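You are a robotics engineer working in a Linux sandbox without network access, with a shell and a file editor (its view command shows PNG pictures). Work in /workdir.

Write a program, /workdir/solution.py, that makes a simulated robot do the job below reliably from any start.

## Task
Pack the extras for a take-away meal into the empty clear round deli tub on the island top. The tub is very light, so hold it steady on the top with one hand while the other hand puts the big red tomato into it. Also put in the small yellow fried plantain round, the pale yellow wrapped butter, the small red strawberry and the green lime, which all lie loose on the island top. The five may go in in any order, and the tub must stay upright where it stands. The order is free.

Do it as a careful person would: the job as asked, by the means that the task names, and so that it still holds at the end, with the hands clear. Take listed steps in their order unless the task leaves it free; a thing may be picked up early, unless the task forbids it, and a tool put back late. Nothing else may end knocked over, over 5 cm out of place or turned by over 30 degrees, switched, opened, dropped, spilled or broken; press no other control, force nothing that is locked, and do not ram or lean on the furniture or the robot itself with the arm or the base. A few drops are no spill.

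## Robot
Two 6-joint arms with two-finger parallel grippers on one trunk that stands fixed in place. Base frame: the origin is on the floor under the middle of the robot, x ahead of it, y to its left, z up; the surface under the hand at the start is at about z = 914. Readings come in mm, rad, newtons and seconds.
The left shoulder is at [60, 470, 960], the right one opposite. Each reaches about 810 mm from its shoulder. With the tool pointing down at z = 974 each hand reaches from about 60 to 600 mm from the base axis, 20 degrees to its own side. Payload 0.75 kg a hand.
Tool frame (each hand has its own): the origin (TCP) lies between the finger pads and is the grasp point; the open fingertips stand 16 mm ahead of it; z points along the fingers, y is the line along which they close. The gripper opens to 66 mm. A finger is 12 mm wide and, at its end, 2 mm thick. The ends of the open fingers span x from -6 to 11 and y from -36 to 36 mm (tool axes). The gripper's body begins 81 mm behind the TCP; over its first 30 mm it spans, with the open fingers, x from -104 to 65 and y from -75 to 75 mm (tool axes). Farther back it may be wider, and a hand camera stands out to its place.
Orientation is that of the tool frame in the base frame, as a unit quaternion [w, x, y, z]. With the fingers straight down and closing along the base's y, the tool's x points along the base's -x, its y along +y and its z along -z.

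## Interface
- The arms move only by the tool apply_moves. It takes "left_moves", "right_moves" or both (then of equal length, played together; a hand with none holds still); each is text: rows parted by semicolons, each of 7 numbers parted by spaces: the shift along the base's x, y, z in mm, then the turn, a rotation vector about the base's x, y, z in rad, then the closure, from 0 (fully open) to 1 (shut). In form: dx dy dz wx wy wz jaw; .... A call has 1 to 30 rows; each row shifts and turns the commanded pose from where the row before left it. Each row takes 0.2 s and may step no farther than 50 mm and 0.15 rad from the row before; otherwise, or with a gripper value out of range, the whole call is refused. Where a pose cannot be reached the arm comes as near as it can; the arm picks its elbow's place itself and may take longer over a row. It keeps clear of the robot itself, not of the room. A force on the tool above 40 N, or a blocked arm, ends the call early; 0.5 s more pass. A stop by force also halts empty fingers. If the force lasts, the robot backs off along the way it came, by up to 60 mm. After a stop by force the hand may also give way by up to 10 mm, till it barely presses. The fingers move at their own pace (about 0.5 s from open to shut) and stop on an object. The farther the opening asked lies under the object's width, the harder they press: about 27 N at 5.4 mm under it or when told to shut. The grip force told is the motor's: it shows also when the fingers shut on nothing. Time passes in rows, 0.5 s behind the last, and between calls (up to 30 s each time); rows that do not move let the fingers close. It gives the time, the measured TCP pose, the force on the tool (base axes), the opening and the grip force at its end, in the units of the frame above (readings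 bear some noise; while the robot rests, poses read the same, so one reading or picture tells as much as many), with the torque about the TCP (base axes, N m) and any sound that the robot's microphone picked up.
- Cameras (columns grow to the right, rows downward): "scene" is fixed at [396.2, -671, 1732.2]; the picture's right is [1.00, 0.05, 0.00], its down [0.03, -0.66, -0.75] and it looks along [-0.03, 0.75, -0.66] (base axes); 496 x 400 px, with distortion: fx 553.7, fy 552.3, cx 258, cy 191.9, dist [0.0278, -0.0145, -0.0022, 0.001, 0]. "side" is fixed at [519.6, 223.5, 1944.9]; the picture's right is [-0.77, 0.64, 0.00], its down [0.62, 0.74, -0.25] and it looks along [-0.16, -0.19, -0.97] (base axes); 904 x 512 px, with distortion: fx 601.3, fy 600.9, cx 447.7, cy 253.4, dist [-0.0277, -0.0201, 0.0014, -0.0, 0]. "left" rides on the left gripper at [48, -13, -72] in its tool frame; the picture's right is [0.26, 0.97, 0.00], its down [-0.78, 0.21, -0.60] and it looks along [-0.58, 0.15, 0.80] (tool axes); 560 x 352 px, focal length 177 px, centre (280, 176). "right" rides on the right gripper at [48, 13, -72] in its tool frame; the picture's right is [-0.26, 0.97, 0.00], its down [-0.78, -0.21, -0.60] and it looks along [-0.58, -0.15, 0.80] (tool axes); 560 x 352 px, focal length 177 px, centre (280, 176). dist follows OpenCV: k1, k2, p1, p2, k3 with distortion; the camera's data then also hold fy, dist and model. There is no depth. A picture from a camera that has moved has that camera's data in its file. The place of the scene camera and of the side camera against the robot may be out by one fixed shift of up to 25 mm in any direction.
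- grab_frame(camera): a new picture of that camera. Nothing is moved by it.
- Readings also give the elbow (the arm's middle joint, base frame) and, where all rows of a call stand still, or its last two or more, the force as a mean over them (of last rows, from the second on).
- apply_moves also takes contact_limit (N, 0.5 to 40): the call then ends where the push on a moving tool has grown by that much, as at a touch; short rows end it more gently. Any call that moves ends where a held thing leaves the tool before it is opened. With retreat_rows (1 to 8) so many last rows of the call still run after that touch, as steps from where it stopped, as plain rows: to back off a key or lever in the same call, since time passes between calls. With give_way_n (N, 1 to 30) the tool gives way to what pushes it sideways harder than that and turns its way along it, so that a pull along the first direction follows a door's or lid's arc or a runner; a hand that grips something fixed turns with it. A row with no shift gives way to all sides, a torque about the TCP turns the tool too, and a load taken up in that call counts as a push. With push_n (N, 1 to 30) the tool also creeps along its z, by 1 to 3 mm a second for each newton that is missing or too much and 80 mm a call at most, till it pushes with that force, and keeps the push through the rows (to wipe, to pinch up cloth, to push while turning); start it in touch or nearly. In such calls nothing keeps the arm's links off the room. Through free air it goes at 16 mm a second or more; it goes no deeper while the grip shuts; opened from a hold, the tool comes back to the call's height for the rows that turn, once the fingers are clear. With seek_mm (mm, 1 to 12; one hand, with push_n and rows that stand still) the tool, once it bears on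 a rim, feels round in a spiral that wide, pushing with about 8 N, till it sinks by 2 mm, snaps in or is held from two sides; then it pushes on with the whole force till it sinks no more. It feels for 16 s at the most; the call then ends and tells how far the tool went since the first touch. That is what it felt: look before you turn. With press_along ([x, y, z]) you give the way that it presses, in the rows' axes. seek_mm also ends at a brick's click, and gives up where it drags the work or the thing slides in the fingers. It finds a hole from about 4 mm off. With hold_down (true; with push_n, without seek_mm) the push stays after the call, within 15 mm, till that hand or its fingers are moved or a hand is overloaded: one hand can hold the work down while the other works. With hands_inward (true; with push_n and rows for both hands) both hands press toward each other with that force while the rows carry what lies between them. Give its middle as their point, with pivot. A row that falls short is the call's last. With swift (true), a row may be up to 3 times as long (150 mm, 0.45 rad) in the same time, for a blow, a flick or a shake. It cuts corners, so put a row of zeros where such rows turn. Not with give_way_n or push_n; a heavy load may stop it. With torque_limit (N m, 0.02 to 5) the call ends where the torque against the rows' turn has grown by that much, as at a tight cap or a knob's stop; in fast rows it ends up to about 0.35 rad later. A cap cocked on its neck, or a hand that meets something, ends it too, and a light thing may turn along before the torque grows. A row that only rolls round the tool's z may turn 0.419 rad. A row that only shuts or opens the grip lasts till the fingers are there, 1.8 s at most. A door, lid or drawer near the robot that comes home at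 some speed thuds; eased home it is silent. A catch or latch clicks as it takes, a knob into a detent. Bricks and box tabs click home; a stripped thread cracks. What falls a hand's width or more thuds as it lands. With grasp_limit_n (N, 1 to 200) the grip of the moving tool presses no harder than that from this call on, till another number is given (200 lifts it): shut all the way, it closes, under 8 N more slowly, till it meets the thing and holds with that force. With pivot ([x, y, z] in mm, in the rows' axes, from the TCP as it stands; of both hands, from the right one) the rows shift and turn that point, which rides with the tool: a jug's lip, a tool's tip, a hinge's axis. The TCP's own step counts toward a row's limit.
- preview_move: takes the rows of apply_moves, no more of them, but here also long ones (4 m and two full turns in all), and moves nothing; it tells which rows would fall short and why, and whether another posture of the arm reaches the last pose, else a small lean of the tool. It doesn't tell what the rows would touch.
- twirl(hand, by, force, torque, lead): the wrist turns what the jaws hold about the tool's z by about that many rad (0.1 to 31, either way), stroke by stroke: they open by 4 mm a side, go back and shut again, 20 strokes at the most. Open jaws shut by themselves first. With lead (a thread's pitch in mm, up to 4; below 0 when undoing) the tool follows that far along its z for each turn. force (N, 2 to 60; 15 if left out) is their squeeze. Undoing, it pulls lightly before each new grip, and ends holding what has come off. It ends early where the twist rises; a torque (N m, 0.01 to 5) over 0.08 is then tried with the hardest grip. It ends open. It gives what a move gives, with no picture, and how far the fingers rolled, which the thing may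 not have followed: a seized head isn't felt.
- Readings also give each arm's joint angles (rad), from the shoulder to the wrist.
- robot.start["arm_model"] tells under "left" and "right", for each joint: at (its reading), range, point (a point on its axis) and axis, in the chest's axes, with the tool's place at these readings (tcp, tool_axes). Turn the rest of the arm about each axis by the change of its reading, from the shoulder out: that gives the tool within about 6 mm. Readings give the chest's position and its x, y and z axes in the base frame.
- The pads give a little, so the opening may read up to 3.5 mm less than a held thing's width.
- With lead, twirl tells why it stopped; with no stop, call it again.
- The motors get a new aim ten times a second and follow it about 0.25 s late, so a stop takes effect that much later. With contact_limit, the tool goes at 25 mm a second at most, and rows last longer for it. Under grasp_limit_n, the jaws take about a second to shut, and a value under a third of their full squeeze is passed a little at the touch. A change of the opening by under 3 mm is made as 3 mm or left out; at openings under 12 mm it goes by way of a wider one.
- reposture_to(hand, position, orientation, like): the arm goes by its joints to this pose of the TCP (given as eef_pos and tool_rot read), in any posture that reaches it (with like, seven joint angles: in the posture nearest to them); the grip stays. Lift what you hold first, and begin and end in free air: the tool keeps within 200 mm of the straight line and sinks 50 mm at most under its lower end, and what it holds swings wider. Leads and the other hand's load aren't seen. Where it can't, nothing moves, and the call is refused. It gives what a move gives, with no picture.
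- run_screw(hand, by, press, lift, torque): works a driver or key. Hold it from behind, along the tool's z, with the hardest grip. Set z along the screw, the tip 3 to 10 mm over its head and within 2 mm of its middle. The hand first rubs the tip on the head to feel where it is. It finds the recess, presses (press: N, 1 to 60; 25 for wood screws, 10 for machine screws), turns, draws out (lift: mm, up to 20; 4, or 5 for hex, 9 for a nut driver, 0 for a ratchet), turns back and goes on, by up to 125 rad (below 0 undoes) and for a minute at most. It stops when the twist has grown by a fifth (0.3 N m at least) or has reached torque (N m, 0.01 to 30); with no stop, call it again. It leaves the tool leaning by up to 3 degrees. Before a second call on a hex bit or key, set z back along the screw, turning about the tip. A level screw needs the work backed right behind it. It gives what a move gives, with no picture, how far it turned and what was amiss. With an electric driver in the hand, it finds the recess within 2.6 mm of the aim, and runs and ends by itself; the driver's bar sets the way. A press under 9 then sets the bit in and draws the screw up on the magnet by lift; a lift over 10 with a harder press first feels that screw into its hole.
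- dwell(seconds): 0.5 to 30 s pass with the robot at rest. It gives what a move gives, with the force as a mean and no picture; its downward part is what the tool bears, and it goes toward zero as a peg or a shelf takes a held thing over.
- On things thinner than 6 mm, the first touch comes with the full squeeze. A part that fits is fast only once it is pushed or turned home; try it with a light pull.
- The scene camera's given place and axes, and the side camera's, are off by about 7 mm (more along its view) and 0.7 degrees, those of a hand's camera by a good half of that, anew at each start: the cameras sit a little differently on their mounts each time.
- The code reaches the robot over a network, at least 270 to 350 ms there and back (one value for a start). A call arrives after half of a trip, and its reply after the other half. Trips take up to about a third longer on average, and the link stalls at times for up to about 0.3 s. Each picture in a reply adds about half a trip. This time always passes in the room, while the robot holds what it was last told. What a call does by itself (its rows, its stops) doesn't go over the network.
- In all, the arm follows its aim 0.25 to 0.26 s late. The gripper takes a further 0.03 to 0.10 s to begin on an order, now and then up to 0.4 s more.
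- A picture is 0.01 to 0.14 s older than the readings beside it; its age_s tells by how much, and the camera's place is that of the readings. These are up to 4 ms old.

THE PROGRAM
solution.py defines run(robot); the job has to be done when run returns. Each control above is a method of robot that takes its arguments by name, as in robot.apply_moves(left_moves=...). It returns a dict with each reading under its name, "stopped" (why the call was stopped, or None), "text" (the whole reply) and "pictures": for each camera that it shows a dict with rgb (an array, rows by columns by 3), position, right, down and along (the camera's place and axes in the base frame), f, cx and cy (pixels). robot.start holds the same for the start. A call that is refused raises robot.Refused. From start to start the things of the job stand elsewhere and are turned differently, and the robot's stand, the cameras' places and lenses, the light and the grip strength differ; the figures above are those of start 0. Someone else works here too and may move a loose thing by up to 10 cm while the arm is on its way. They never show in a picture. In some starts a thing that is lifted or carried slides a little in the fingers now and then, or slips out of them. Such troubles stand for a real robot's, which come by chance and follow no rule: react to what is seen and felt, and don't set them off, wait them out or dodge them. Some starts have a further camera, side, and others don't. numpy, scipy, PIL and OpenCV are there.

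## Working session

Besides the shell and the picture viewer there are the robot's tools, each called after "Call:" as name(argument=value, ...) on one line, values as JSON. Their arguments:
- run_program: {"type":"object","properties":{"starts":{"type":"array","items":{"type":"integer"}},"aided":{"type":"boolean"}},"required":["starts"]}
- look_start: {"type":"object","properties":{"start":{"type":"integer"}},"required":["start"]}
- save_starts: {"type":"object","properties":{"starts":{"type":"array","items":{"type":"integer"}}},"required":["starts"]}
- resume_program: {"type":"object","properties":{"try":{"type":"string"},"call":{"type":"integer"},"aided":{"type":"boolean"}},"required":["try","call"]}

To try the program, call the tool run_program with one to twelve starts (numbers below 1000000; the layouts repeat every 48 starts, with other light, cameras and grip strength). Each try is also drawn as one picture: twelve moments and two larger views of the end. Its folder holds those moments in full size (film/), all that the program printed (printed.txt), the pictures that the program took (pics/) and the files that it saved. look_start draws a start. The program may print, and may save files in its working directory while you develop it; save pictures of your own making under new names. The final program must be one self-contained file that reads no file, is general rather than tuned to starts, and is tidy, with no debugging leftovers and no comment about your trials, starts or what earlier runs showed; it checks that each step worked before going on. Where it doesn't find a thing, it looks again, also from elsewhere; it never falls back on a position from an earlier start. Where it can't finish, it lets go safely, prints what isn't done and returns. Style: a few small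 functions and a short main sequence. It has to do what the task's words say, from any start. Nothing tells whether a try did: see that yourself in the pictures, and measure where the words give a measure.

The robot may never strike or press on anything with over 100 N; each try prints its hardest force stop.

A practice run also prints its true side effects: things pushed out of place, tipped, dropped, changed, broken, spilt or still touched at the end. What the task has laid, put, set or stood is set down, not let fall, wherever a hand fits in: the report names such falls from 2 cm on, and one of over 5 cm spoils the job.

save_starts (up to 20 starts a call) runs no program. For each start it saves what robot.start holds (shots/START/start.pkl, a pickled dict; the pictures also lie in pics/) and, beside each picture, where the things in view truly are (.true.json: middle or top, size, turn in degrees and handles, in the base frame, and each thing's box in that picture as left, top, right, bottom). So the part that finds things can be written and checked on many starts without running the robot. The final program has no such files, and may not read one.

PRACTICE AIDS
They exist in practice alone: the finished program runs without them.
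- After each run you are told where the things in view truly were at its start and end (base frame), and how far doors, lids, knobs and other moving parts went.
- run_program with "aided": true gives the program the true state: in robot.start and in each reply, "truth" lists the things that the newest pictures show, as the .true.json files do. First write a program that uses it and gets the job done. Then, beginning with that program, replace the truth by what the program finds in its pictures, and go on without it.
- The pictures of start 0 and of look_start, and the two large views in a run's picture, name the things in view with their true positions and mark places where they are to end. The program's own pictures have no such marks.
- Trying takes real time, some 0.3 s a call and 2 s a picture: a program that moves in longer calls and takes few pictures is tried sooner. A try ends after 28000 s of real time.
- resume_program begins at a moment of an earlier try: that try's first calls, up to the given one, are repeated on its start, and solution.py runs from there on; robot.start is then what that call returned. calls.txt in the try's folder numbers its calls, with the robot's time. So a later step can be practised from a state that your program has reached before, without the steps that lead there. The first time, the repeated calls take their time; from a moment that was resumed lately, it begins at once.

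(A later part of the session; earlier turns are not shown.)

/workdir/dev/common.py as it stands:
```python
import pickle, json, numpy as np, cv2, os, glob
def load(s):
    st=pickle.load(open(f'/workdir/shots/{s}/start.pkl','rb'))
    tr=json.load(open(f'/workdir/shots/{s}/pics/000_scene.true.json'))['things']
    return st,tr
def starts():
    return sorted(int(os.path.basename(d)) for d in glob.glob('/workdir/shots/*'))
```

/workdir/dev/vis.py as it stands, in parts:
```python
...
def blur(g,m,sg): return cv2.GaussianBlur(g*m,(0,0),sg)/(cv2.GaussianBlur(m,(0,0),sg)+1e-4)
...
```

```bash
cd /workdir/dev; cat > core.py <<'E'
import cv2
import numpy as np
from scipy.optimize import least_squares
from scipy.spatial.transform import Rotation

TOP = 914.0                                   # height of the island top
MAP_X, MAP_Y, MAP_ROWS, MAP_COLS = 150, -650, 700, 1300   # the map: 1 mm a cell, rows along x
UP = np.array([0.0, 0.0, 1.0])


# ---------------------------------------------------------------- geometry

def turn(vector):
    return Rotation.from_rotvec(vector).as_matrix()


def turn_of(matrix):
    return Rotation.from_matrix(matrix).as_rotvec()


def pose(place, axes):
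    result = np.eye(4)
    result[:3, :3], result[:3, 3] = axes, place
    return result


def shifted(frame, shift):
    return pose(frame[:3, 3] + shift, frame[:3, :3])


def placed(frame, points):
    return points @ frame[:3, :3].T + frame[:3, 3]


def tool_axes(heading, lean, roll=0.0):
    """Fingers down, leaned toward a heading and rolled about themselves."""
    return turn(heading * UP) @ turn([0, -lean, 0]) @ np.diag([-1.0, 1.0, -1.0]) @ turn(roll * UP)


# ---------------------------------------------------------------- pictures

def blurred(image, mask, sigma):
    return cv2.GaussianBlur(image * mask, (0, 0), sigma) / (cv2.GaussianBlur(mask, (0, 0), sigma) + 1e-4)


class View:
    """A picture, its camera's pose and what each pixel shows."""

    def __init__(self, picture):
        self.lens = np.array([[picture["f"], 0, picture["cx"] - 0.5],
                              [0, picture.get("fy", picture["f"]), picture["cy"] - 0.5], [0, 0, 1]])
        self.rgb = cv2.undistort(np.ascontiguousarray(picture["rgb"]), self.lens,
                                 np.array(picture.get("dist", [0] * 5), float))
        axes = turn(turn_of(np.c_[picture["right"], picture["down"], picture["along"]]))
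        self.pose = pose(picture["position"], axes)
        soft = cv2.GaussianBlur(self.rgb.astype(np.float32), (0, 0), 0.9)
        level = soft.mean(2)
        low, high = np.percentile(level[level > 0.5 * np.percentile(level, 95)], [30, 80])
        white = np.median(soft[(level >= low) & (level <= high)], 0)
        self.light, self.a, self.b = cv2.split(cv2.cvtColor(np.minimum(0.75 * soft / white, 1), cv2.COLOR_RGB2LAB))
        self.chroma = np.hypot(self.a, self.b)
        self.hue = np.degrees(np.arctan2(self.b, self.a))
        self.dark = cv2.morphologyEx(np.uint8((self.light < 42) & (self.chroma < 14)), cv2.MORPH_OPEN, np.ones((5, 5)))
        coloured = cv2.morphologyEx(np.uint8((self.chroma > 13) | (self.b - self.a > 7)), cv2.MORPH_OPEN, np.ones((3, 3)))
        self.stone = 1 - cv2.dilate(self.dark | coloured, np.ones((7, 7)))
        self.grey = np.log(self.rgb.astype(np.float32).mean(2) + 8)

    def pixels(self, points):
        seen = (points - self.pose[:3, 3]) @ self.pose[:3, :3] @ self.lens.T
        return seen[..., :2] / np.maximum(seen[..., 2:], 1e-3)

    def rays(self, pixels):
        rays = np.c_[pixels, np.ones(len(pixels))] @ np.linalg.inv(self.lens).T @ self.pose[:3, :3].T
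        return rays / np.linalg.norm(rays, axis=1)[:, None]

    def ground(self, pixels, height=TOP):
        rays = self.rays(pixels)
        return self.pose[:3, 3] + rays * (height - self.pose[2, 3]) / rays[:, 2:]

    def flat(self, step=1):
        """The picture laid onto the top as map cells, and a weight for each cell."""
        x, y = np.ogrid[MAP_X:MAP_X + MAP_ROWS:step, MAP_Y:MAP_Y + MAP_COLS:step]
        eye, axes = self.pose[:3, 3], self.pose[:3, :3]
        warp = self.lens @ axes.T @ np.c_[[0, step, 0], [step, 0, 0], [MAP_X, MAP_Y, TOP] - eye]
        grey, stone = (cv2.warpPerspective(image, warp, (y.size, x.size), flags=cv2.INTER_LINEAR | cv2.WARP_INVERSE_MAP)
                       for image in (self.grey, self.stone))
        depth = (x - eye[0]) * axes[0, 2] + (y - eye[1]) * axes[1, 2] + (TOP - eye[2]) * axes[2, 2]
        grain = depth ** 2 / self.lens[0, 0] / (eye[2] - TOP)
        usable = (depth > 10) & (grain < 5) & (np.hypot(x - eye[0], y - eye[1]) < 3 * (eye[2] - TOP))
        return grey, np.float32(stone * usable / np.maximum(grain, 1.5) ** 2)


def match_patches(image, mask, reference, known, half, reach, stride):
    """Cells of the image and where their patches lie in the reference."""
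    size = 2 * half + 1
    enough = (cv2.blur(mask, (size, size)) > 0.8) & (cv2.blur(known, (size, size)) > 0.5)
    padded = np.pad(reference, reach)
    pairs = []
    for i, j in np.argwhere(enough[half:-half:stride, half:-half:stride]) * stride:
        fit = cv2.matchTemplate(padded[i:i + size + 2 * reach, j:j + size + 2 * reach],
                                image[i:i + size, j:j + size], cv2.TM_CCORR_NORMED)
        _, best, _, (u, v) = cv2.minMaxLoc(fit)
        if best > 0.55 and 0 < u < 2 * reach and 0 < v < 2 * reach:
            before, after = fit[[v - 1, v], [u, u - 1]], fit[[v + 1, v], [u, u + 1]]
            peak = np.array([v, u]) + (after - before) / (2 * (2 * best - after - before) + 1e-9)
            pairs.append([[i, j], [i, j] + peak - reach])
    return np.reshape(pairs, (-1, 2, 2)) + half


def nudged(frame, change):
    return pose(frame[:3, 3] + change[:3], turn(change[3:] / 200) @ frame[:3, :3])


class TopMap:
    """The veins of the stone top, by which any picture of it can be placed."""

    def __init__(self):
        self.total = np.zeros((MAP_ROWS, MAP_COLS), np.float32)
        self.weight = np.zeros((MAP_ROWS, MAP_COLS), np.float32)

    def add(self, view):
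        grey, weight = view.flat()
        mask = np.float32(weight > 0)
        weight = weight * cv2.blur(mask, (15, 15)) ** 4
        self.total += weight * (grey - blurred(grey, mask, 25))
        self.weight += weight
        self.known = np.float32(self.weight > 0)
        self.grey = self.total / (self.weight + 1e-9)
        self.veins = (blurred(self.grey, self.known, 1.2) - blurred(self.grey, self.known, 6)) * self.known

    def place(self, view, doubt=90):
        """Correct the view's pose; gives its matched pixels and their places, or None."""
        guess = view.pose
        for step, half, reach, stride, slack in ((2, 12, doubt // 2, 8, 5.0), (1, 18, 10, 16, 1.5), (1, 16, 4, 14, 1.0)):
            grey, weight = view.flat(step)
            mask = np.float32(weight > 0)
            veins = (blurred(grey, mask, max(1.2 / step, 0.9)) - blurred(grey, mask, 6 / step)) * mask
            reference = cv2.resize(self.veins, None, fx=1 / step, fy=1 / step, interpolation=cv2.INTER_AREA)
            pairs = match_patches(veins, mask, reference, self.known[::step, ::step], half, reach, stride)
            pairs = step * pairs + [MAP_X, MAP_Y]
            agree = cv2.findHomography(pairs[:, 0], pairs[:, 1], cv2.RANSAC, slack)[1] if len(pairs) > 11 else None
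            if agree is None or agree.sum() < (12 if step > 1 else 30):
                view.pose = guess
                return None
            seen, places = np.insert(pairs[agree.ravel() > 0], 2, TOP, axis=2).transpose(1, 0, 2)
            pixels, before = view.pixels(seen), view.pose

            def misfit(change):
                view.pose = nudged(before, change)
                return np.r_[(view.ground(pixels) - places)[:, :2].ravel(), change / 40]

            misfit(least_squares(misfit, np.zeros(6), loss="soft_l1", f_scale=0.5).x)
        return pixels, places


def adjust(scene, views, matches, read_places):
    """Fit the scene camera's pose so that the hand views agree with it and with the arms' readings."""
    pairs = [(pixels[::1 + len(pixels) // 120], scene.pixels(places[::1 + len(pixels) // 120]))
             for pixels, places in matches]
    cameras = [scene] + views
    before = [camera.pose for camera in cameras]

    def misfit(changes):
        for camera, frame, change in zip(cameras, before, changes.reshape(-1, 6)):
            camera.pose = nudged(frame, change)
        return np.concatenate([(view.ground(own) - scene.ground(other))[:, :2].ravel()
                               for view, (own, other) in zip(views, pairs)]
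                              + [(view.pose[:3, 3] - place) / 8 for view, place in zip(views, read_places)]
                              + [changes[:3] / 40])

    misfit(least_squares(misfit, np.zeros(6 * len(cameras)), loss="soft_l1").x)


# ---------------------------------------------------------------- arms

class Arm:
    """One arm: its kinematics, the lag of its soft joints and where its hand truly is."""

    JOINTS = [0, 1, 3, 4, 5, 6]
    SAG = np.array([0, 13, 44, 0, -90, 0]) * 1e-6          # rad for each mm of lever
    FRICTION = np.array([3, 3, 6, 3, 6, 3.5]) * 1e-3       # rad
    LOAD_FRICTION = np.array([0, 25, 15, 0, 0, 0]) * 1e-6  # rad for each mm of lever

    def __init__(self, robot, side):
        self.robot, self.side = robot, side
        model, chest = robot.start["arm_model"][side], np.array(robot.start["chest position"])
        self.home, self.limits, self.points, self.axes = (
            np.array(model[key])[self.JOINTS] for key in ("at", "range", "point", "axis"))
        self.points = self.points + chest
        self.shoulder = self.points[1]
        self.home_pose = pose(model["tcp"] + chest, turn(turn_of(np.transpose(model["tool_axes"]))))
        self.slack = np.zeros(6)
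        self.jaw = 0.0
        self.error = np.eye(4)
        self.note(robot.start)
        first = View(robot.start["pictures"][side])
        self.mount = np.linalg.inv(self.read) @ first.pose
        self.brightest = first.rgb.max(2)
        self.fit_mount(first)

    def note(self, reply):
        axes = Rotation.from_quat(np.roll(reply[self.side + "_tool_rot"], -1)).as_matrix()
        self.read = pose(reply[self.side + "_eef_pos"], axes)
        self.joints = self.solve(self.read, np.array(reply[self.side + "_joint angles"])[self.JOINTS])[0]
        self.width = reply[self.side + "_gripper_width"]
        self.stopped = reply["stopped"]
        self.reply = reply

    @property
    def pose(self):
        return pose(self.read[:3, 3] + self.error[:3, 3], self.read[:3, :3] @ self.error[:3, :3])

    def forward(self, joints):
        frame, axes, points = np.eye(4), [], []
        for spin, axis, point in zip(turn(self.axes * (joints - self.home)[:, None]), self.axes, self.points):
            axes.append(frame[:3, :3] @ axis)
            points.append(placed(frame, point))
            frame = frame @ pose(point - spin @ point, spin)
        frame = frame @ self.home_pose
        return frame, np.vstack([np.cross(axes, frame[:3, 3] - points).T, 200 * np.transpose(axes)])

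    def solve(self, target, joints):
        for _ in range(40):
            frame, jacobian = self.forward(joints)
            miss = np.r_[target[:3, 3] - frame[:3, 3], 200 * turn_of(target[:3, :3] @ frame[:3, :3].T)]
            if np.abs(miss).max() < 0.02:
                break
            step = np.linalg.solve(jacobian.T @ jacobian + 4 * np.eye(6), jacobian.T @ miss)
            joints = np.clip(joints + step * min(1, 0.3 / np.abs(step).max()), *self.limits.T)
        return joints, np.abs(miss).max()

    def aim(self, joints, slack):
        """The command that leaves the soft joints at these angles."""
        lever = self.forward(joints)[1][2]
        return self.forward(joints + self.SAG * lever + slack * (self.FRICTION + self.LOAD_FRICTION * np.abs(lever)))[0]

    def move(self, *targets, pace=30.0):
        """Go straight from pose to pose, by so many mm a row."""
        joints, frame, rows = self.joints, self.read, []
        aim = self.aim(joints, self.slack)
        for target in targets:
            shift = target[:3, 3] - self.error[:3, 3] - frame[:3, 3]
            spin = turn_of(target[:3, :3] @ self.error[:3, :3].T @ frame[:3, :3].T)
            count = int(max(np.linalg.norm(shift) / pace, np.linalg.norm(spin) / 0.1)) + 1
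            for _ in range(count):
                frame = pose(frame[:3, 3] + shift / count, turn(spin / count) @ frame[:3, :3])
                before, joints = joints, self.solve(frame, joints)[0]
                self.slack = np.clip(self.slack + (joints - before) / 0.003, -1, 1)
                before, aim = aim, self.aim(joints, self.slack)
                rows.append(np.r_[aim[:3, 3] - before[:3, 3], turn_of(aim[:3, :3] @ before[:3, :3].T)])
        return self.send(rows)

    def send(self, rows, **options):
        lines = []
        for row in rows:
            parts = int(max(np.linalg.norm(row[:3]) / 49, np.linalg.norm(row[3:]) / 0.145)) + 1
            lines += [" ".join(f"{value:.5f}" for value in (*row / parts, self.jaw))] * parts
        for first in range(0, len(lines), 30):
            self.note(self.robot.apply_moves(**{self.side + "_moves": ";".join(lines[first:first + 30])}, **options))
            if self.stopped:
                return False
        return True

    def grip(self, width, force=None):
        self.jaw = float(np.clip(1 - width / 66, 0, 1))
        self.send([np.zeros(6)], **({"grasp_limit_n": force} if force else {}))

    def fit_mount(self, view):
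        """Place the camera on the hand by the corners of the open fingertips."""
        self.brightest = np.maximum(self.brightest, view.rgb.max(2))
        near = np.sign(self.mount[1, 3])
        tips = np.array([[8, 33.5 * near, 16], [8, -33.5 * near, 16]])
        before, view.pose = view.pose, self.mount
        found = []
        for pixel, way in zip(view.pixels(tips), ([-near, -1], [0.3 * near, -1])):
            corner = np.int32(pixel) - 22
            patch = cv2.resize(self.brightest[corner[1]:corner[1] + 44, corner[0]:corner[0] + 44], None, fx=4, fy=4)
            _, labels, stats, _ = cv2.connectedComponentsWithStats(np.uint8(patch < np.mean(np.percentile(patch, [3, 70]))))
            finger = np.argwhere(labels == 1 + stats[1:, 4].argmax())[:, ::-1]
            found.append(corner + (finger[finger @ way > (finger @ way).max() - 1.5].mean(0) + 0.5) / 4 - 0.5)
        rays = view.rays(np.array(found))
        across = np.eye(3) - rays[:, :, None] * rays[:, None, :]
        self.mount = pose(np.linalg.solve(across.sum(0), np.einsum("nij,nj->i", across, tips)), self.mount[:3, :3])
        view.pose = before

    def snap(self):
        view = View(self.robot.grab_frame(camera=self.side)["pictures"][self.side])
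        if self.width > 65.5:
            self.fit_mount(view)
        view.pose = self.pose @ self.mount
        return view

    def trust(self, view):
        hand = view.pose @ np.linalg.inv(self.mount)
        self.error = pose(hand[:3, 3] - self.read[:3, 3], self.read[:3, :3].T @ hand[:3, :3])
E
cat core.py > ../solution.py; cat >> ../solution.py <<'E'

import pickle,time
def run(robot):
    np.set_printoptions(precision=1,suppress=True,linewidth=200)
    T={t['name']:np.array(t['centre']) for t in robot.start['truth']}
    L,Rr=Arm(robot,'left'),Arm(robot,'right')
    print(L.mount[:3,3],Rr.mount[:3,3])
    scene=View(robot.start['pictures']['scene']); top=TopMap(); top.add(scene)
    views,matches,reads=[],[],[]; log=[]
    def head(arm,p): d=np.array(p)-arm.shoulder[:len(p)]; return np.arctan2(d[1],d[0])
    def go(arm,*t,**k):
        arm.move(*t,**k); e=arm.pose[:3,3]-t[-1][:3,3]; print(arm.side,'go',t[-1][:3,3],'err',e,np.degrees(turn_of(arm.pose[:3,:3]@t[-1][:3,:3].T)),arm.stopped,arm.reply[arm.side+'_contact_force'])
    for arm,sg in ((L,1),(Rr,-1)):
        for p,lean in (((300,120*sg,1130),0.45),((400,160*sg,1110),0.5),((330,340*sg,1130),0.4)):
            go(arm,pose(p,tool_axes(-0.2*sg,lean)))
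            v=arm.snap(); rd=(arm.read@arm.mount)[:3,3]; m=top.place(v)
            if m: arm.trust(v); views.append(v); matches.append(m); reads.append(rd)
            print('  ',m and len(m[0]),arm.error[:3,3],np.degrees(turn_of(arm.error[:3,:3])),arm.mount[:3,3])
    t0=time.time(); p0=scene.pose.copy(); adjust(scene,views,matches,reads); print('adjust',time.time()-t0,scene.pose[:3,3]-p0[:3,3],[v.pose[:3,3]-r for v,r in zip(views,reads)])
    top=TopMap()
    for v in [scene]+views: top.add(v); log.append(('survey',v.rgb,v.lens,v.pose))
    def look(arm,tag):
        v=arm.snap(); t0=time.time(); m=top.place(v,50)
        if m: arm.trust(v); log.append((tag,v.rgb,v.lens,v.pose))
        print('  look',tag,m and len(m[0]),arm.error[:3,3],np.degrees(turn_of(arm.error[:3,:3])),'%.1fs'%(time.time()-t0))
    def around(arm,name,specs):
        c=T[name]
        for dh,lean,dist in specs:
            h=head(arm,c)+dh; A=tool_axes(h,lean)
            # camera looks at c through the upper band
            d=A@np.array([-0.12,0,1.]); cam=c-d*dist; p=cam-A@arm.mount[:3,3]
            tgt=pose(p,A); hi=pose([p[0],p[1],max(p[2],1030)],A)
            q,miss=arm.solve(tgt,arm.joints)
            if miss>1 or q[4]<0.3: print('skip',name,dh,lean); continue
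            cur=arm.pose.copy(); cur[2,3]=max(cur[2,3],1030)
            go(arm,cur,hi,tgt); look(arm,name)
    around(L,'empty deli tub',[(0,0.5,220),(0.5,0.7,220),(-0.5,0.7,220),(0,1.0,220),(0,0.25,200)])
    around(L,'tomato',[(0,0.0,150),(0,0.9,170)])
    go(L,pose((330,330,1100),tool_axes(0,0.3)))
    # fingers before the scene camera
    c=scene.pose; P=c[:3,3]+c[:3,2]*370; print(P)
    z=-c[:3,0] if c[0,0]<0 else c[:3,0]
    go(L,pose((400,330,1230),tool_axes(0,0.9)))
    for roll in (0,np.pi/2):
        y=np.cross(c[:3,2],z); y=y*np.sign(y[1]) ; A=np.c_[np.cross(y,z),y,z]@turn(-roll*UP)
        go(L,pose(P+z*30,A)); v=View(robot.grab_frame(camera='scene')['pictures']['scene']); log.append(('fingers',v.rgb,v.lens,scene.pose,L.pose))
    go(L,pose((400,330,1230),tool_axes(0,0.9)),pose((300,400,1150),tool_axes(0,0.2)))
    around(Rr,'wrapped butter',[(0,0,150),(0,0.5,160),(0.7,0.7,160),(-0.7,0.7,160),(0,1.0,170),(-1.0,0.9,170)])
    around(Rr,'lime',[(0,0,130)])
    around(Rr,'hulled strawberry',[(0,0,130),(0,0.9,150)])
    around(Rr,'fried plantain round',[(0,0.1,130)])
    pickle.dump((log,robot.start['truth'],top.grey,top.weight),open('log.pkl','wb'))
E
```

```text
(no output)
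```

Call:
run_program(starts=[15], aided=true)

```text
start 15: the program ran to its end; ended at 91 s after 46 calls; force stops 0; side effects: none; picture: runs/007_start15/film.png
truly, at the start (base frame, mm): empty deli tub middle [465.0, 122.0, 953.0], turned -33.0 degrees; tomato middle [316.0, 62.0, 938.0], turned 0.0 degrees; fried plantain round middle [342.0, -20.0, 928.0], turned -102.0 degrees; wrapped butter middle [353.0, -181.0, 945.0], turned -57.0 degrees; hulled strawberry middle [467.0, -252.0, 927.0], turned 166.0 degrees; lime middle [455.0, -182.0, 933.0], turned -174.0 degrees; lid middle [633.0, -443.0, 1113.0], turned -170.0 degrees; lid middle [548.0, -525.0, 1032.0], turned 180.0 degrees
truly, at the end (base frame, mm): empty deli tub middle [465.0, 122.0, 953.0], turned -33.0 degrees; tomato middle [316.0, 62.0, 938.0], turned 0.0 degrees; fried plantain round middle [342.0, -20.0, 928.0], turned -102.0 degrees; wrapped butter middle [353.0, -181.0, 945.0], turned -57.0 degrees; hulled strawberry middle [467.0, -252.0, 927.0], turned 166.0 degrees; lime middle [455.0, -182.0, 933.0], turned -174.0 degrees; kitchen scale tare button middle [594.0, 405.0, 933.0], slid to -0.0 (shut 0.0, open 2.0); probe thermometer on button middle [674.0, -298.0, 936.0], slid to -0.0 (shut 0.0, open 3.0); kitchen scale middle [680.0, 460.0, 923.0], turned -90.0 degrees
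truly, parts that move: lunch box drawer slides from 0 (shut) to 298 (open) mm: 0 at the start, 0 to 0 on the way, 0 at the end; kitchen scale tare button slides from 0 (shut) to 2 (open) mm: -0 at the start, -0 to -0 on the way, -0 at the end; probe thermometer on button slides from 0 (shut) to 3 (open) mm: -0 at the start, -0 to -0 on the way, -0 at the end
, -7.8]
  look empty deli tub 584 [-1.  -1.1 -4.7] [0.9 1.5 1.7] 0.5s
left go [ 387.1  150.  1076. ] err [-1.6  1.7 -2. ] [0.5 0.4 0.1] None [2.5, -0.9, 5.4]
  look empty deli tub 672 [ 1.2  2.5 -6.9] [-1.2  2.   1.9] 0.6s
left go [ 446.4  202.7 1076. ] err [0.8 1.1 2. ] [-0.6  0.3 -0.5] None [-16.2, 4.5, -7.4]
  look empty deli tub 461 [-1.3 -3.7 -0.7] [ 1.1 -0.5  1.6] 0.5s
skip empty deli tub 0 1.0
left go [ 462.3  138.9 1080.7] err [ 0.1 -0.7 -2.8] [ 0.4  0.2 -0. ] None [-19.5, 17.5, -13.9]
  look empty deli tub 617 [-2.  -0.7 -3.7] [1.2 1.4 2.3] 0.5s
left go [ 338.8   46.8 1014.9] err [-0.9 -1.6  4.5] [-0.4 -0.1  0.3] None [11.4, -16.4, 8.2]
  look tomato 528 [ 0.2  1.2 -3.2] [1.4 1.5 2.6] 0.5s
skip tomato 0 0.9
left go [ 330.  330. 1100.] err [-0.7  1.4 -2.5] [ 0.8  0.3 -0.1] None [11.0, -7.8, 7.7]
[ 499.5  270.9 1302.9]
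left go [ 400.  330. 1230.] err [ 0.1 -0.   1.4] [-0.6  0.2 -0.1] None [-4.4, 4.8, -10.0]
left go [ 524.9  255.  1302.9] err [ 1.2 -2.5  1.1] [ 0.8 -0.3 -0. ] None [-13.9, 2.6, -7.0]
left go [ 524.9  255.  1302.9] err [1.  0.9 0.6] [-0.3  1.2  0. ] None [-6.1, 0.0, -2.5]
left go [ 300.  400. 1150.] err [-0.8  1.4 -1.7] [-0.6  0.  -0.4] None [10.2, -5.3, 9.6]
right go [ 387.3 -170.9 1016.3] err [ 0.3 -1.  -1.8] [0.5 0.1 0.1] None [2.0, 0.5, 5.6]
  look wrapped butter 584 [-1.7  0.5 -2.6] [-0.9 -0.2  2.5] 0.5s
right go [ 356.  -201.7 1030.9] err [-0.2 -0.5  0.5] [-0.6  0.4 -0. ] None [10.8, 10.6, 4.3]
  look wrapped butter 361 [-1.  -0.7  0.1] [-0.8 -0.6  3. ] 0.4s
right go [ 367.  -211.8 1026.8] err [ 0.6 -0.9  0.8] [0.5 0.  0. ] None [1.8, 1.7, 6.9]
  look wrapped butter 291 [-0.1 -1.   0.1] [ 0.  -0.7  3. ] 0.3s
right go [ 325.1 -200.  1026.8] err [-0.9  2.1  0.8] [ 0.4 -0.2 -0.1] None [1.1, 0.7, 6.3]
  look wrapped butter 433 [-2.  -1.9 -2.5] [-0.6  0.5  2.7] 0.4s
skip wrapped butter 0 1.0
right go [ 297.1 -185.6 1024.6] err [-1.2  0.8 -1.5] [-0.1  0.5  0.3] None [0.4, 2.3, 5.9]
  look wrapped butter 307 [-1.8 -2.6 -3.5] [-0.3  0.7  2.7] 0.4s
right go [ 492.3 -175.6  984.4] err [ 1.1 -1.7 -1. ] [-0.2 -0.2 -0.1] None [18.5, 13.4, 5.5]
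  look lime 394 [-2.1 -0.2 -1.8] [-0.9 -0.4  2.5] 0.4s
right go [ 504.8 -250.8  978.4] err [ 0.8 -0.8 -3.6] [-0.4  0.3 -0.3] None [21.4, 11.7, 4.3]
  look hulled strawberry 280 [-1.9  0.5 -1.8] [-0.9 -0.4  2.4] 0.3s
skip hulled strawberry 0 0.9
right go [371.4  -4.7 982.6] err [-1.3  1.4 -3.8] [-0.3  0.3  0.4] None [17.6, 28.3, 6.8]
  look fried plantain round 344 [-2.7 -2.  -0.8] [-0.8 -0.5  2.6] 0.4s
```

```bash
cd /workdir; d=$(ls -d runs/* | tail -1); cat $d/printed.txt | cut -c1-300
```

```text
[ 42.9 -11.4 -73.4] [ 49.5  16.8 -78.7]
left go [ 300.  120. 1130.] err [-1.4 -0.6 -1.1] [ 0.7  0.7 -0.2] None [7.0, -16.4, 10.5]
   395 [ 9.7  3.6 -7.8] [-0.5  1.5  3. ] [ 43.  -11.1 -73.2]
left go [ 400.  160. 1110.] err [-0.3  2.5  1.9] [-0.7 -0.2 -0.1] None [0.7, -2.7, 7.1]
   422 [ 9.8  1.5 -7.2] [-0.5  1.8  2.4] [ 43.  -11.1 -73.2]
left go [ 330.  340. 1130.] err [-0.1 -1.2  1.5] [0.1 0.  0.2] None [9.6, -7.0, 8.6]
   238 [ 6.4 -1.6 -6. ] [0.5 1.8 2.4] [ 42.9 -11.1 -73.1]
right go [ 300. -120. 1130.] err [-1.   0.7 -2.7] [-0.1  0.5 -0.3] None [2.0, 3.4, 6.5]
   657 [ 7.2  1.7 -4.7] [-0.9 -0.1  2.7] [ 49.5  16.8 -78.6]
right go [ 400. -160. 1110.] err [ 2.2 -0.   1.6] [-0.1 -0.   0.3] None [-0.6, 0.5, 7.2]
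   637 [ 7.5  1.7 -4.9] [-0.8 -0.2  3. ] [ 49.5  16.9 -78.7]
right go [ 330. -340. 1130.] err [-1.5  0.4  0.6] [-0.1 -0.  -0. ] None [8.6, 6.6, 6.2]
   611 [ 7.5  5.5 -5.6] [-1.  -0.5  3. ] [ 49.5  16.9 -78.7]
adjust 0.19085097312927246 [-10.9   2.2  -6.9] [array([ 1.9,  1.3, -5. ]), array([ 1.5,  0.7, -4.5]), array([-1.3, -2.6, -4.3]), array([-0.8, -0.5, -1.2]), array([-0.6,  0.1, -1.6]), array([-0.2,  0.7, -1.4])]
left go [ 429.8  166.9 1089.9] err [ 1.9 -1.   0.4] [-0.4 -0.4  0.1] None [-13.0, 11.0, -7.8]
  look empty deli tub 584 [-1.  -1.1 -4.7] [0.9 1.5 1.7] 0.5s
left go [ 387.1  150.  1076. ] err [-1.6  1.7 -2. ] [0.5 0.4 0.1] None [2.5, -0.9, 5.4]
  look empty deli tub 672 [ 1.2  2.5 -6.9] [-1.2  2.   1.9] 0.6s
left go [ 446.4  202.7 1076. ] err [0.8 1.1 2. ] [-0.6  0.3 -0.5] None [-16.2, 4.5, -7.4]
  look empty deli tub 461 [-1.3 -3.7 -0.7] [ 1.1 -0.5  1.6] 0.5s
skip empty deli tub 0 1.0
left go [ 462.3  138.9 1080.7] err [ 0.1 -0.7 -2.8] [ 0.4  0.2 -0. ] None [-19.5, 17.5, -13.9]
  look empty deli tub 617 [-2.  -0.7 -3.7] [1.2 1.4 2.3] 0.5s
left go [ 338.8   46.8 1014.9] err [-0.9 -1.6  4.5] [-0.4 -0.1  0.3] None [11.4, -16.4, 8.2]
  look tomato 528 [ 0.2  1.2 -3.2] [1.4 1.5 2.6] 0.5s
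skip tomato 0 0.9
left go [ 330.  330. 1100.] err [-0.7  1.4 -2.5] [ 0.8  0.3 -0.1] None [11.0, -7.8, 7.7]
[ 499.5  270.9 1302.9]
left go [ 400.  330. 1230.] err [ 0.1 -0.   1.4] [-0.6  0.2 -0.1] None [-4.4, 4.8, -10.0]
left go [ 524.9  255.  1302.9] err [ 1.2 -2.5  1.1] [ 0.8 -0.3 -0. ] None [-13.9, 2.6, -7.0]
left go [ 524.9  255.  1302.9] err [1.  0.9 0.6] [-0.3  1.2  0. ] None [-6.1, 0.0, -2.5]
left go [ 300.  400. 1150.] err [-0.8  1.4 -1.7] [-0.6  0.  -0.4] None [10.2, -5.3, 9.6]
right go [ 387.3 -170.9 1016.3] err [ 0.3 -1.  -1.8] [0.5 0.1 0.1] None [2.0, 0.5, 5.6]
  look wrapped butter 584 [-1.7  0.5 -2.6] [-0.9 -0.2  2.5] 0.5s
right go [ 356.  -201.7 1030.9] err [-0.2 -0.5  0.5] [-0.6  0.4 -0. ] None [10.8, 10.6, 4.3]
  look wrapped butter 361 [-1.  -0.7  0.1] [-0.8 -0.6  3. ] 0.4s
right go [ 367.  -211.8 1026.8] err [ 0.6 -0.9  0.8] [0.5 0.  0. ] None [1.8, 1.7, 6.9]
  look wrapped butter 291 [-0.1 -1.   0.1] [ 0.  -0.7  3. ] 0.3s
right go [ 325.1 -200.  1026.8] err [-0.9  2.1  0.8] [ 0.4 -0.2 -0.1] None [1.1, 0.7, 6.3]
  look wrapped butter 433 [-2.  -1.9 -2.5] [-0.6  0.5  2.7] 0.4s
skip wrapped butter 0 1.0
right go [ 297.1 -185.6 1024.6] err [-1.2  0.8 -1.5] [-0.1  0.5  0.3] None [0.4, 2.3, 5.9]
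  look wrapped butter 307 [-1.8 -2.6 -3.5] [-0.3  0.7  2.7] 0.4s
right go [ 492.3 -175.6  984.4] err [ 1.1 -1.7 -1. ] [-0.2 -0.2 -0.1] None [18.5, 13.4, 5.5]
  look lime 394 [-2.1 -0.2 -1.8] [-0.9 -0.4  2.5] 0.4s
right go [ 504.8 -250.8  978.4] err [ 0.8 -0.8 -3.6] [-0.4  0.3 -0.3] None [21.4, 11.7, 4.3]
  look hulled strawberry 280 [-1.9  0.5 -1.8] [-0.9 -0.4  2.4] 0.3s
skip hulled strawberry 0 0.9
right go [371.4  -4.7 982.6] err [-1.3  1.4 -3.8] [-0.3  0.3  0.4] None [17.6, 28.3, 6.8]
  look fried plantain round 344 [-2.7 -2.  -0.8] [-0.8 -0.5  2.6] 0.4s
```

```bash
cd /workdir/dev; cat > t7.py <<'E'
from core import *
import pickle
log,truth,grey,weight=pickle.load(open('/workdir/runs/007_start15/log.pkl','rb'))
ims=[l[1][:,:,::-1] for l in log if l[0] not in('survey','fingers')]
while len(ims)%3: ims.append(ims[0]*0)
cv2.imwrite('/tmp/m.png',np.vstack([np.hstack(ims[i:i+3]) for i in range(0,len(ims),3)]))
out=[]
for l in log:
    if l[0]=='fingers':
        _,rgb,K,cp,hp=l
        def px(P):
            s=(placed(hp,np.array(P,float))-cp[:3,3])@cp[:3,:3]@K.T; return s[:,:2]/s[:,2:]
        im=cv2.resize((255*(rgb[:,:,::-1]/255.)**0.6).astype(np.uint8),None,fx=3,fy=3,interpolation=cv2.INTER_CUBIC)
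        ax=1 if not out else 0
        for z in range(-120,30,20):
            for w in range(-100,101,20):
                P=[0,0,z]; P[ax]=w
                if ax==0: P[1]=33*np.sign((cp[:3,3]-hp[:3,3])@hp[:3,1])
                u=px([P])[0]*3+1; cv2.circle(im,tuple(np.int32(u).tolist()),3 if (z==0 or w==0) else 2,(0,0,255) if (z==0 or w==0) else (0,255,0),-1)
        u=np.int32(px([[0,0,-50]])[0]*3); im=cv2.getRectSubPix(im,(950,950),(float(u[0]),float(u[1])))
        out.append(im)
cv2.imwrite('/tmp/m2.png',np.hstack(out))
E
python3 t7.py
```

```text
(no output)
```

View /tmp/m.png

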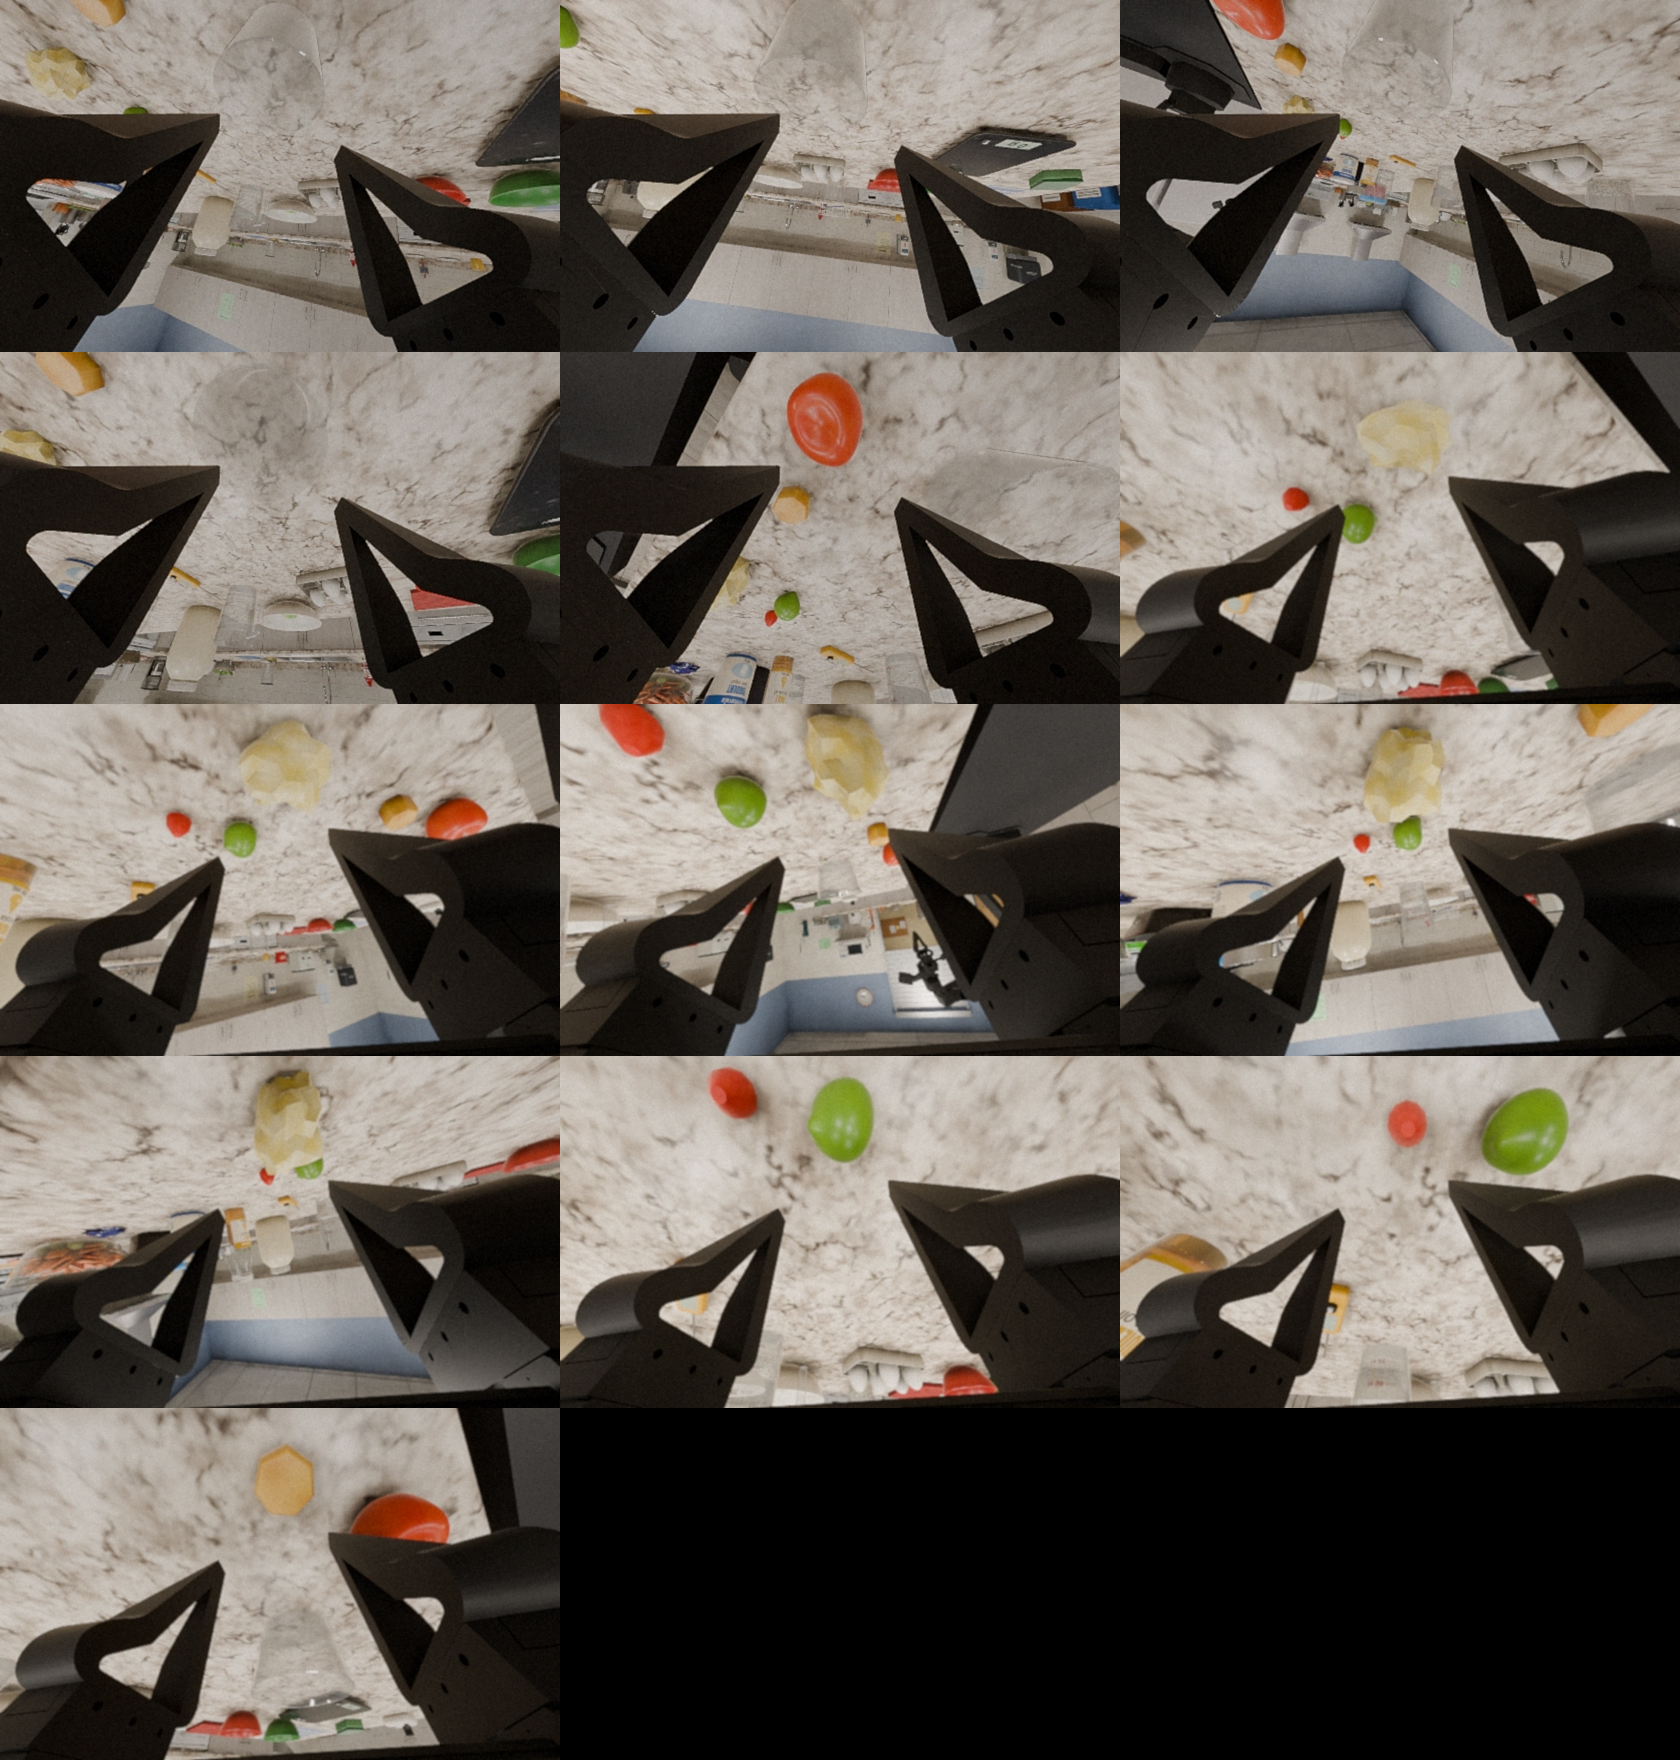

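View /tmp/m2.png

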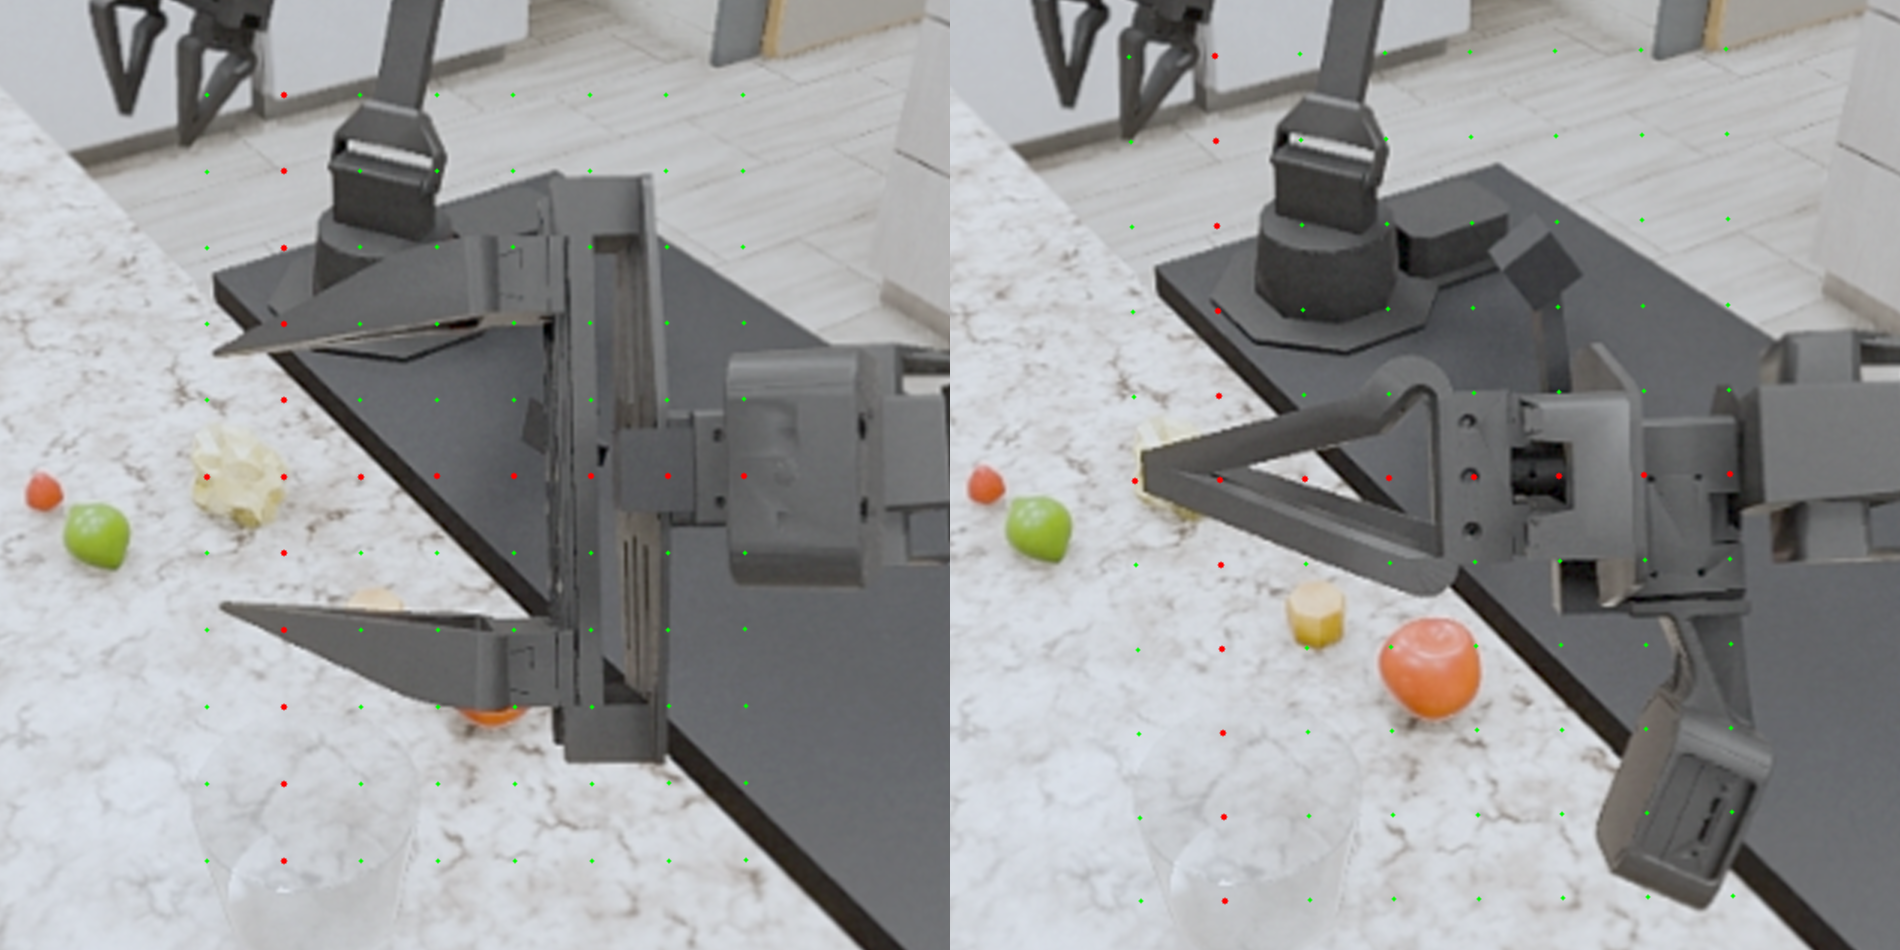

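```bash
cd /workdir/dev; cat > t8.py <<'E'
from core import *
import pickle
np.set_printoptions(precision=1,suppress=True,linewidth=200)
log,truth,grey,weight=pickle.load(open('/workdir/runs/007_start15/log.pkl','rb'))
def mk(l):
    K,P=l[2],l[3]
    return View(dict(rgb=l[1],f=K[0,0],fy=K[1,1],cx=K[0,2]+.5,cy=K[1,2]+.5,position=P[:3,3],right=P[:3,0],down=P[:3,1],along=P[:3,2]))
V=[(l[0],mk(l)) for l in log if l[0]!='fingers']
top=TopMap()
for t,v in V:
    if t in('survey','empty deli tub'): top.add(v)
ims=[]
for t,v in V:
    if t not in('survey','empty deli tub'): continue
    g,w=v.flat(); m=np.float32((w>0)&(top.weight>1.5*w))
    d=blurred(g-top.grey,m,1.5)-blurred(g-top.grey,m,40)
    im=cv2.cvtColor((np.clip(128+d*900,0,255)*m).astype(np.uint8),cv2.COLOR_GRAY2BGR)
    a=np.linspace(0,6.28,24,endpoint=False)
    for r,z in ((56,992),(44,914)):
        P=np.c_[465+r*np.cos(a),122+r*np.sin(a),np.full(len(a),z)]; G=v.ground(v.pixels(P))
        for x,y,_ in G: cv2.circle(im,(int(y-MAP_Y),int(x-MAP_X)),1,(0,0,255),-1)
    ims.append(im[180:560,560:960])
while len(ims)%4: ims.append(ims[0]*0)
cv2.imwrite('/tmp/m.png',np.vstack([np.hstack(ims[i:i+4]) for i in range(0,len(ims),4)]))
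E
python3 t8.py
cat > t9.py <<'E'
from common import *
names=['empty deli tub','tomato','fried plantain round','wrapped butter','hulled strawberry','lime']
# clutter position relative to the yogurt tub / scale button, per layout
for s in range(48):
    st,tr=load(s); d={}
    for cam in ('scene','side','left','right'):
        for t in json.load(open(f'/workdir/shots/{s}/pics/000_{cam}.true.json'))['things']: d[t['name'],tuple(t['centre'])]=t
    T={t['name']:t for t in d.values()}
    out=[]
    for n in names:
        c=np.array(T[n]['centre'][:2])
        o=[(np.linalg.norm(c-t['centre'][:2]),t['name'],t['foot_top_z'][1] if 'foot_top_z' in t else t['centre'][2]) for t in d.values() if t['name'] not in names and t['centre'][2]>914]
        o=[x for x in o if x[0]<210]
        if o: out.append((n.split()[-1],[(int(a),b,int(z)) for a,b,z in sorted(o)[:2]]))
    if out: print(s,out)
E
python3 t9.py
```

```text
1 [('strawberry', [(185, 'lid', 1121)])]
13 [('tomato', [(197, 'kitchen scale tare button', 933)])]
22 [('lime', [(209, 'lid', 1037), (209, 'yogurt tub', 1033)])]
23 [('lime', [(206, 'lid', 1037), (206, 'yogurt tub', 1033)])]
26 [('tomato', [(209, 'kitchen scale tare button', 933)])]
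35 [('strawberry', [(202, 'lid', 1121)])]
```

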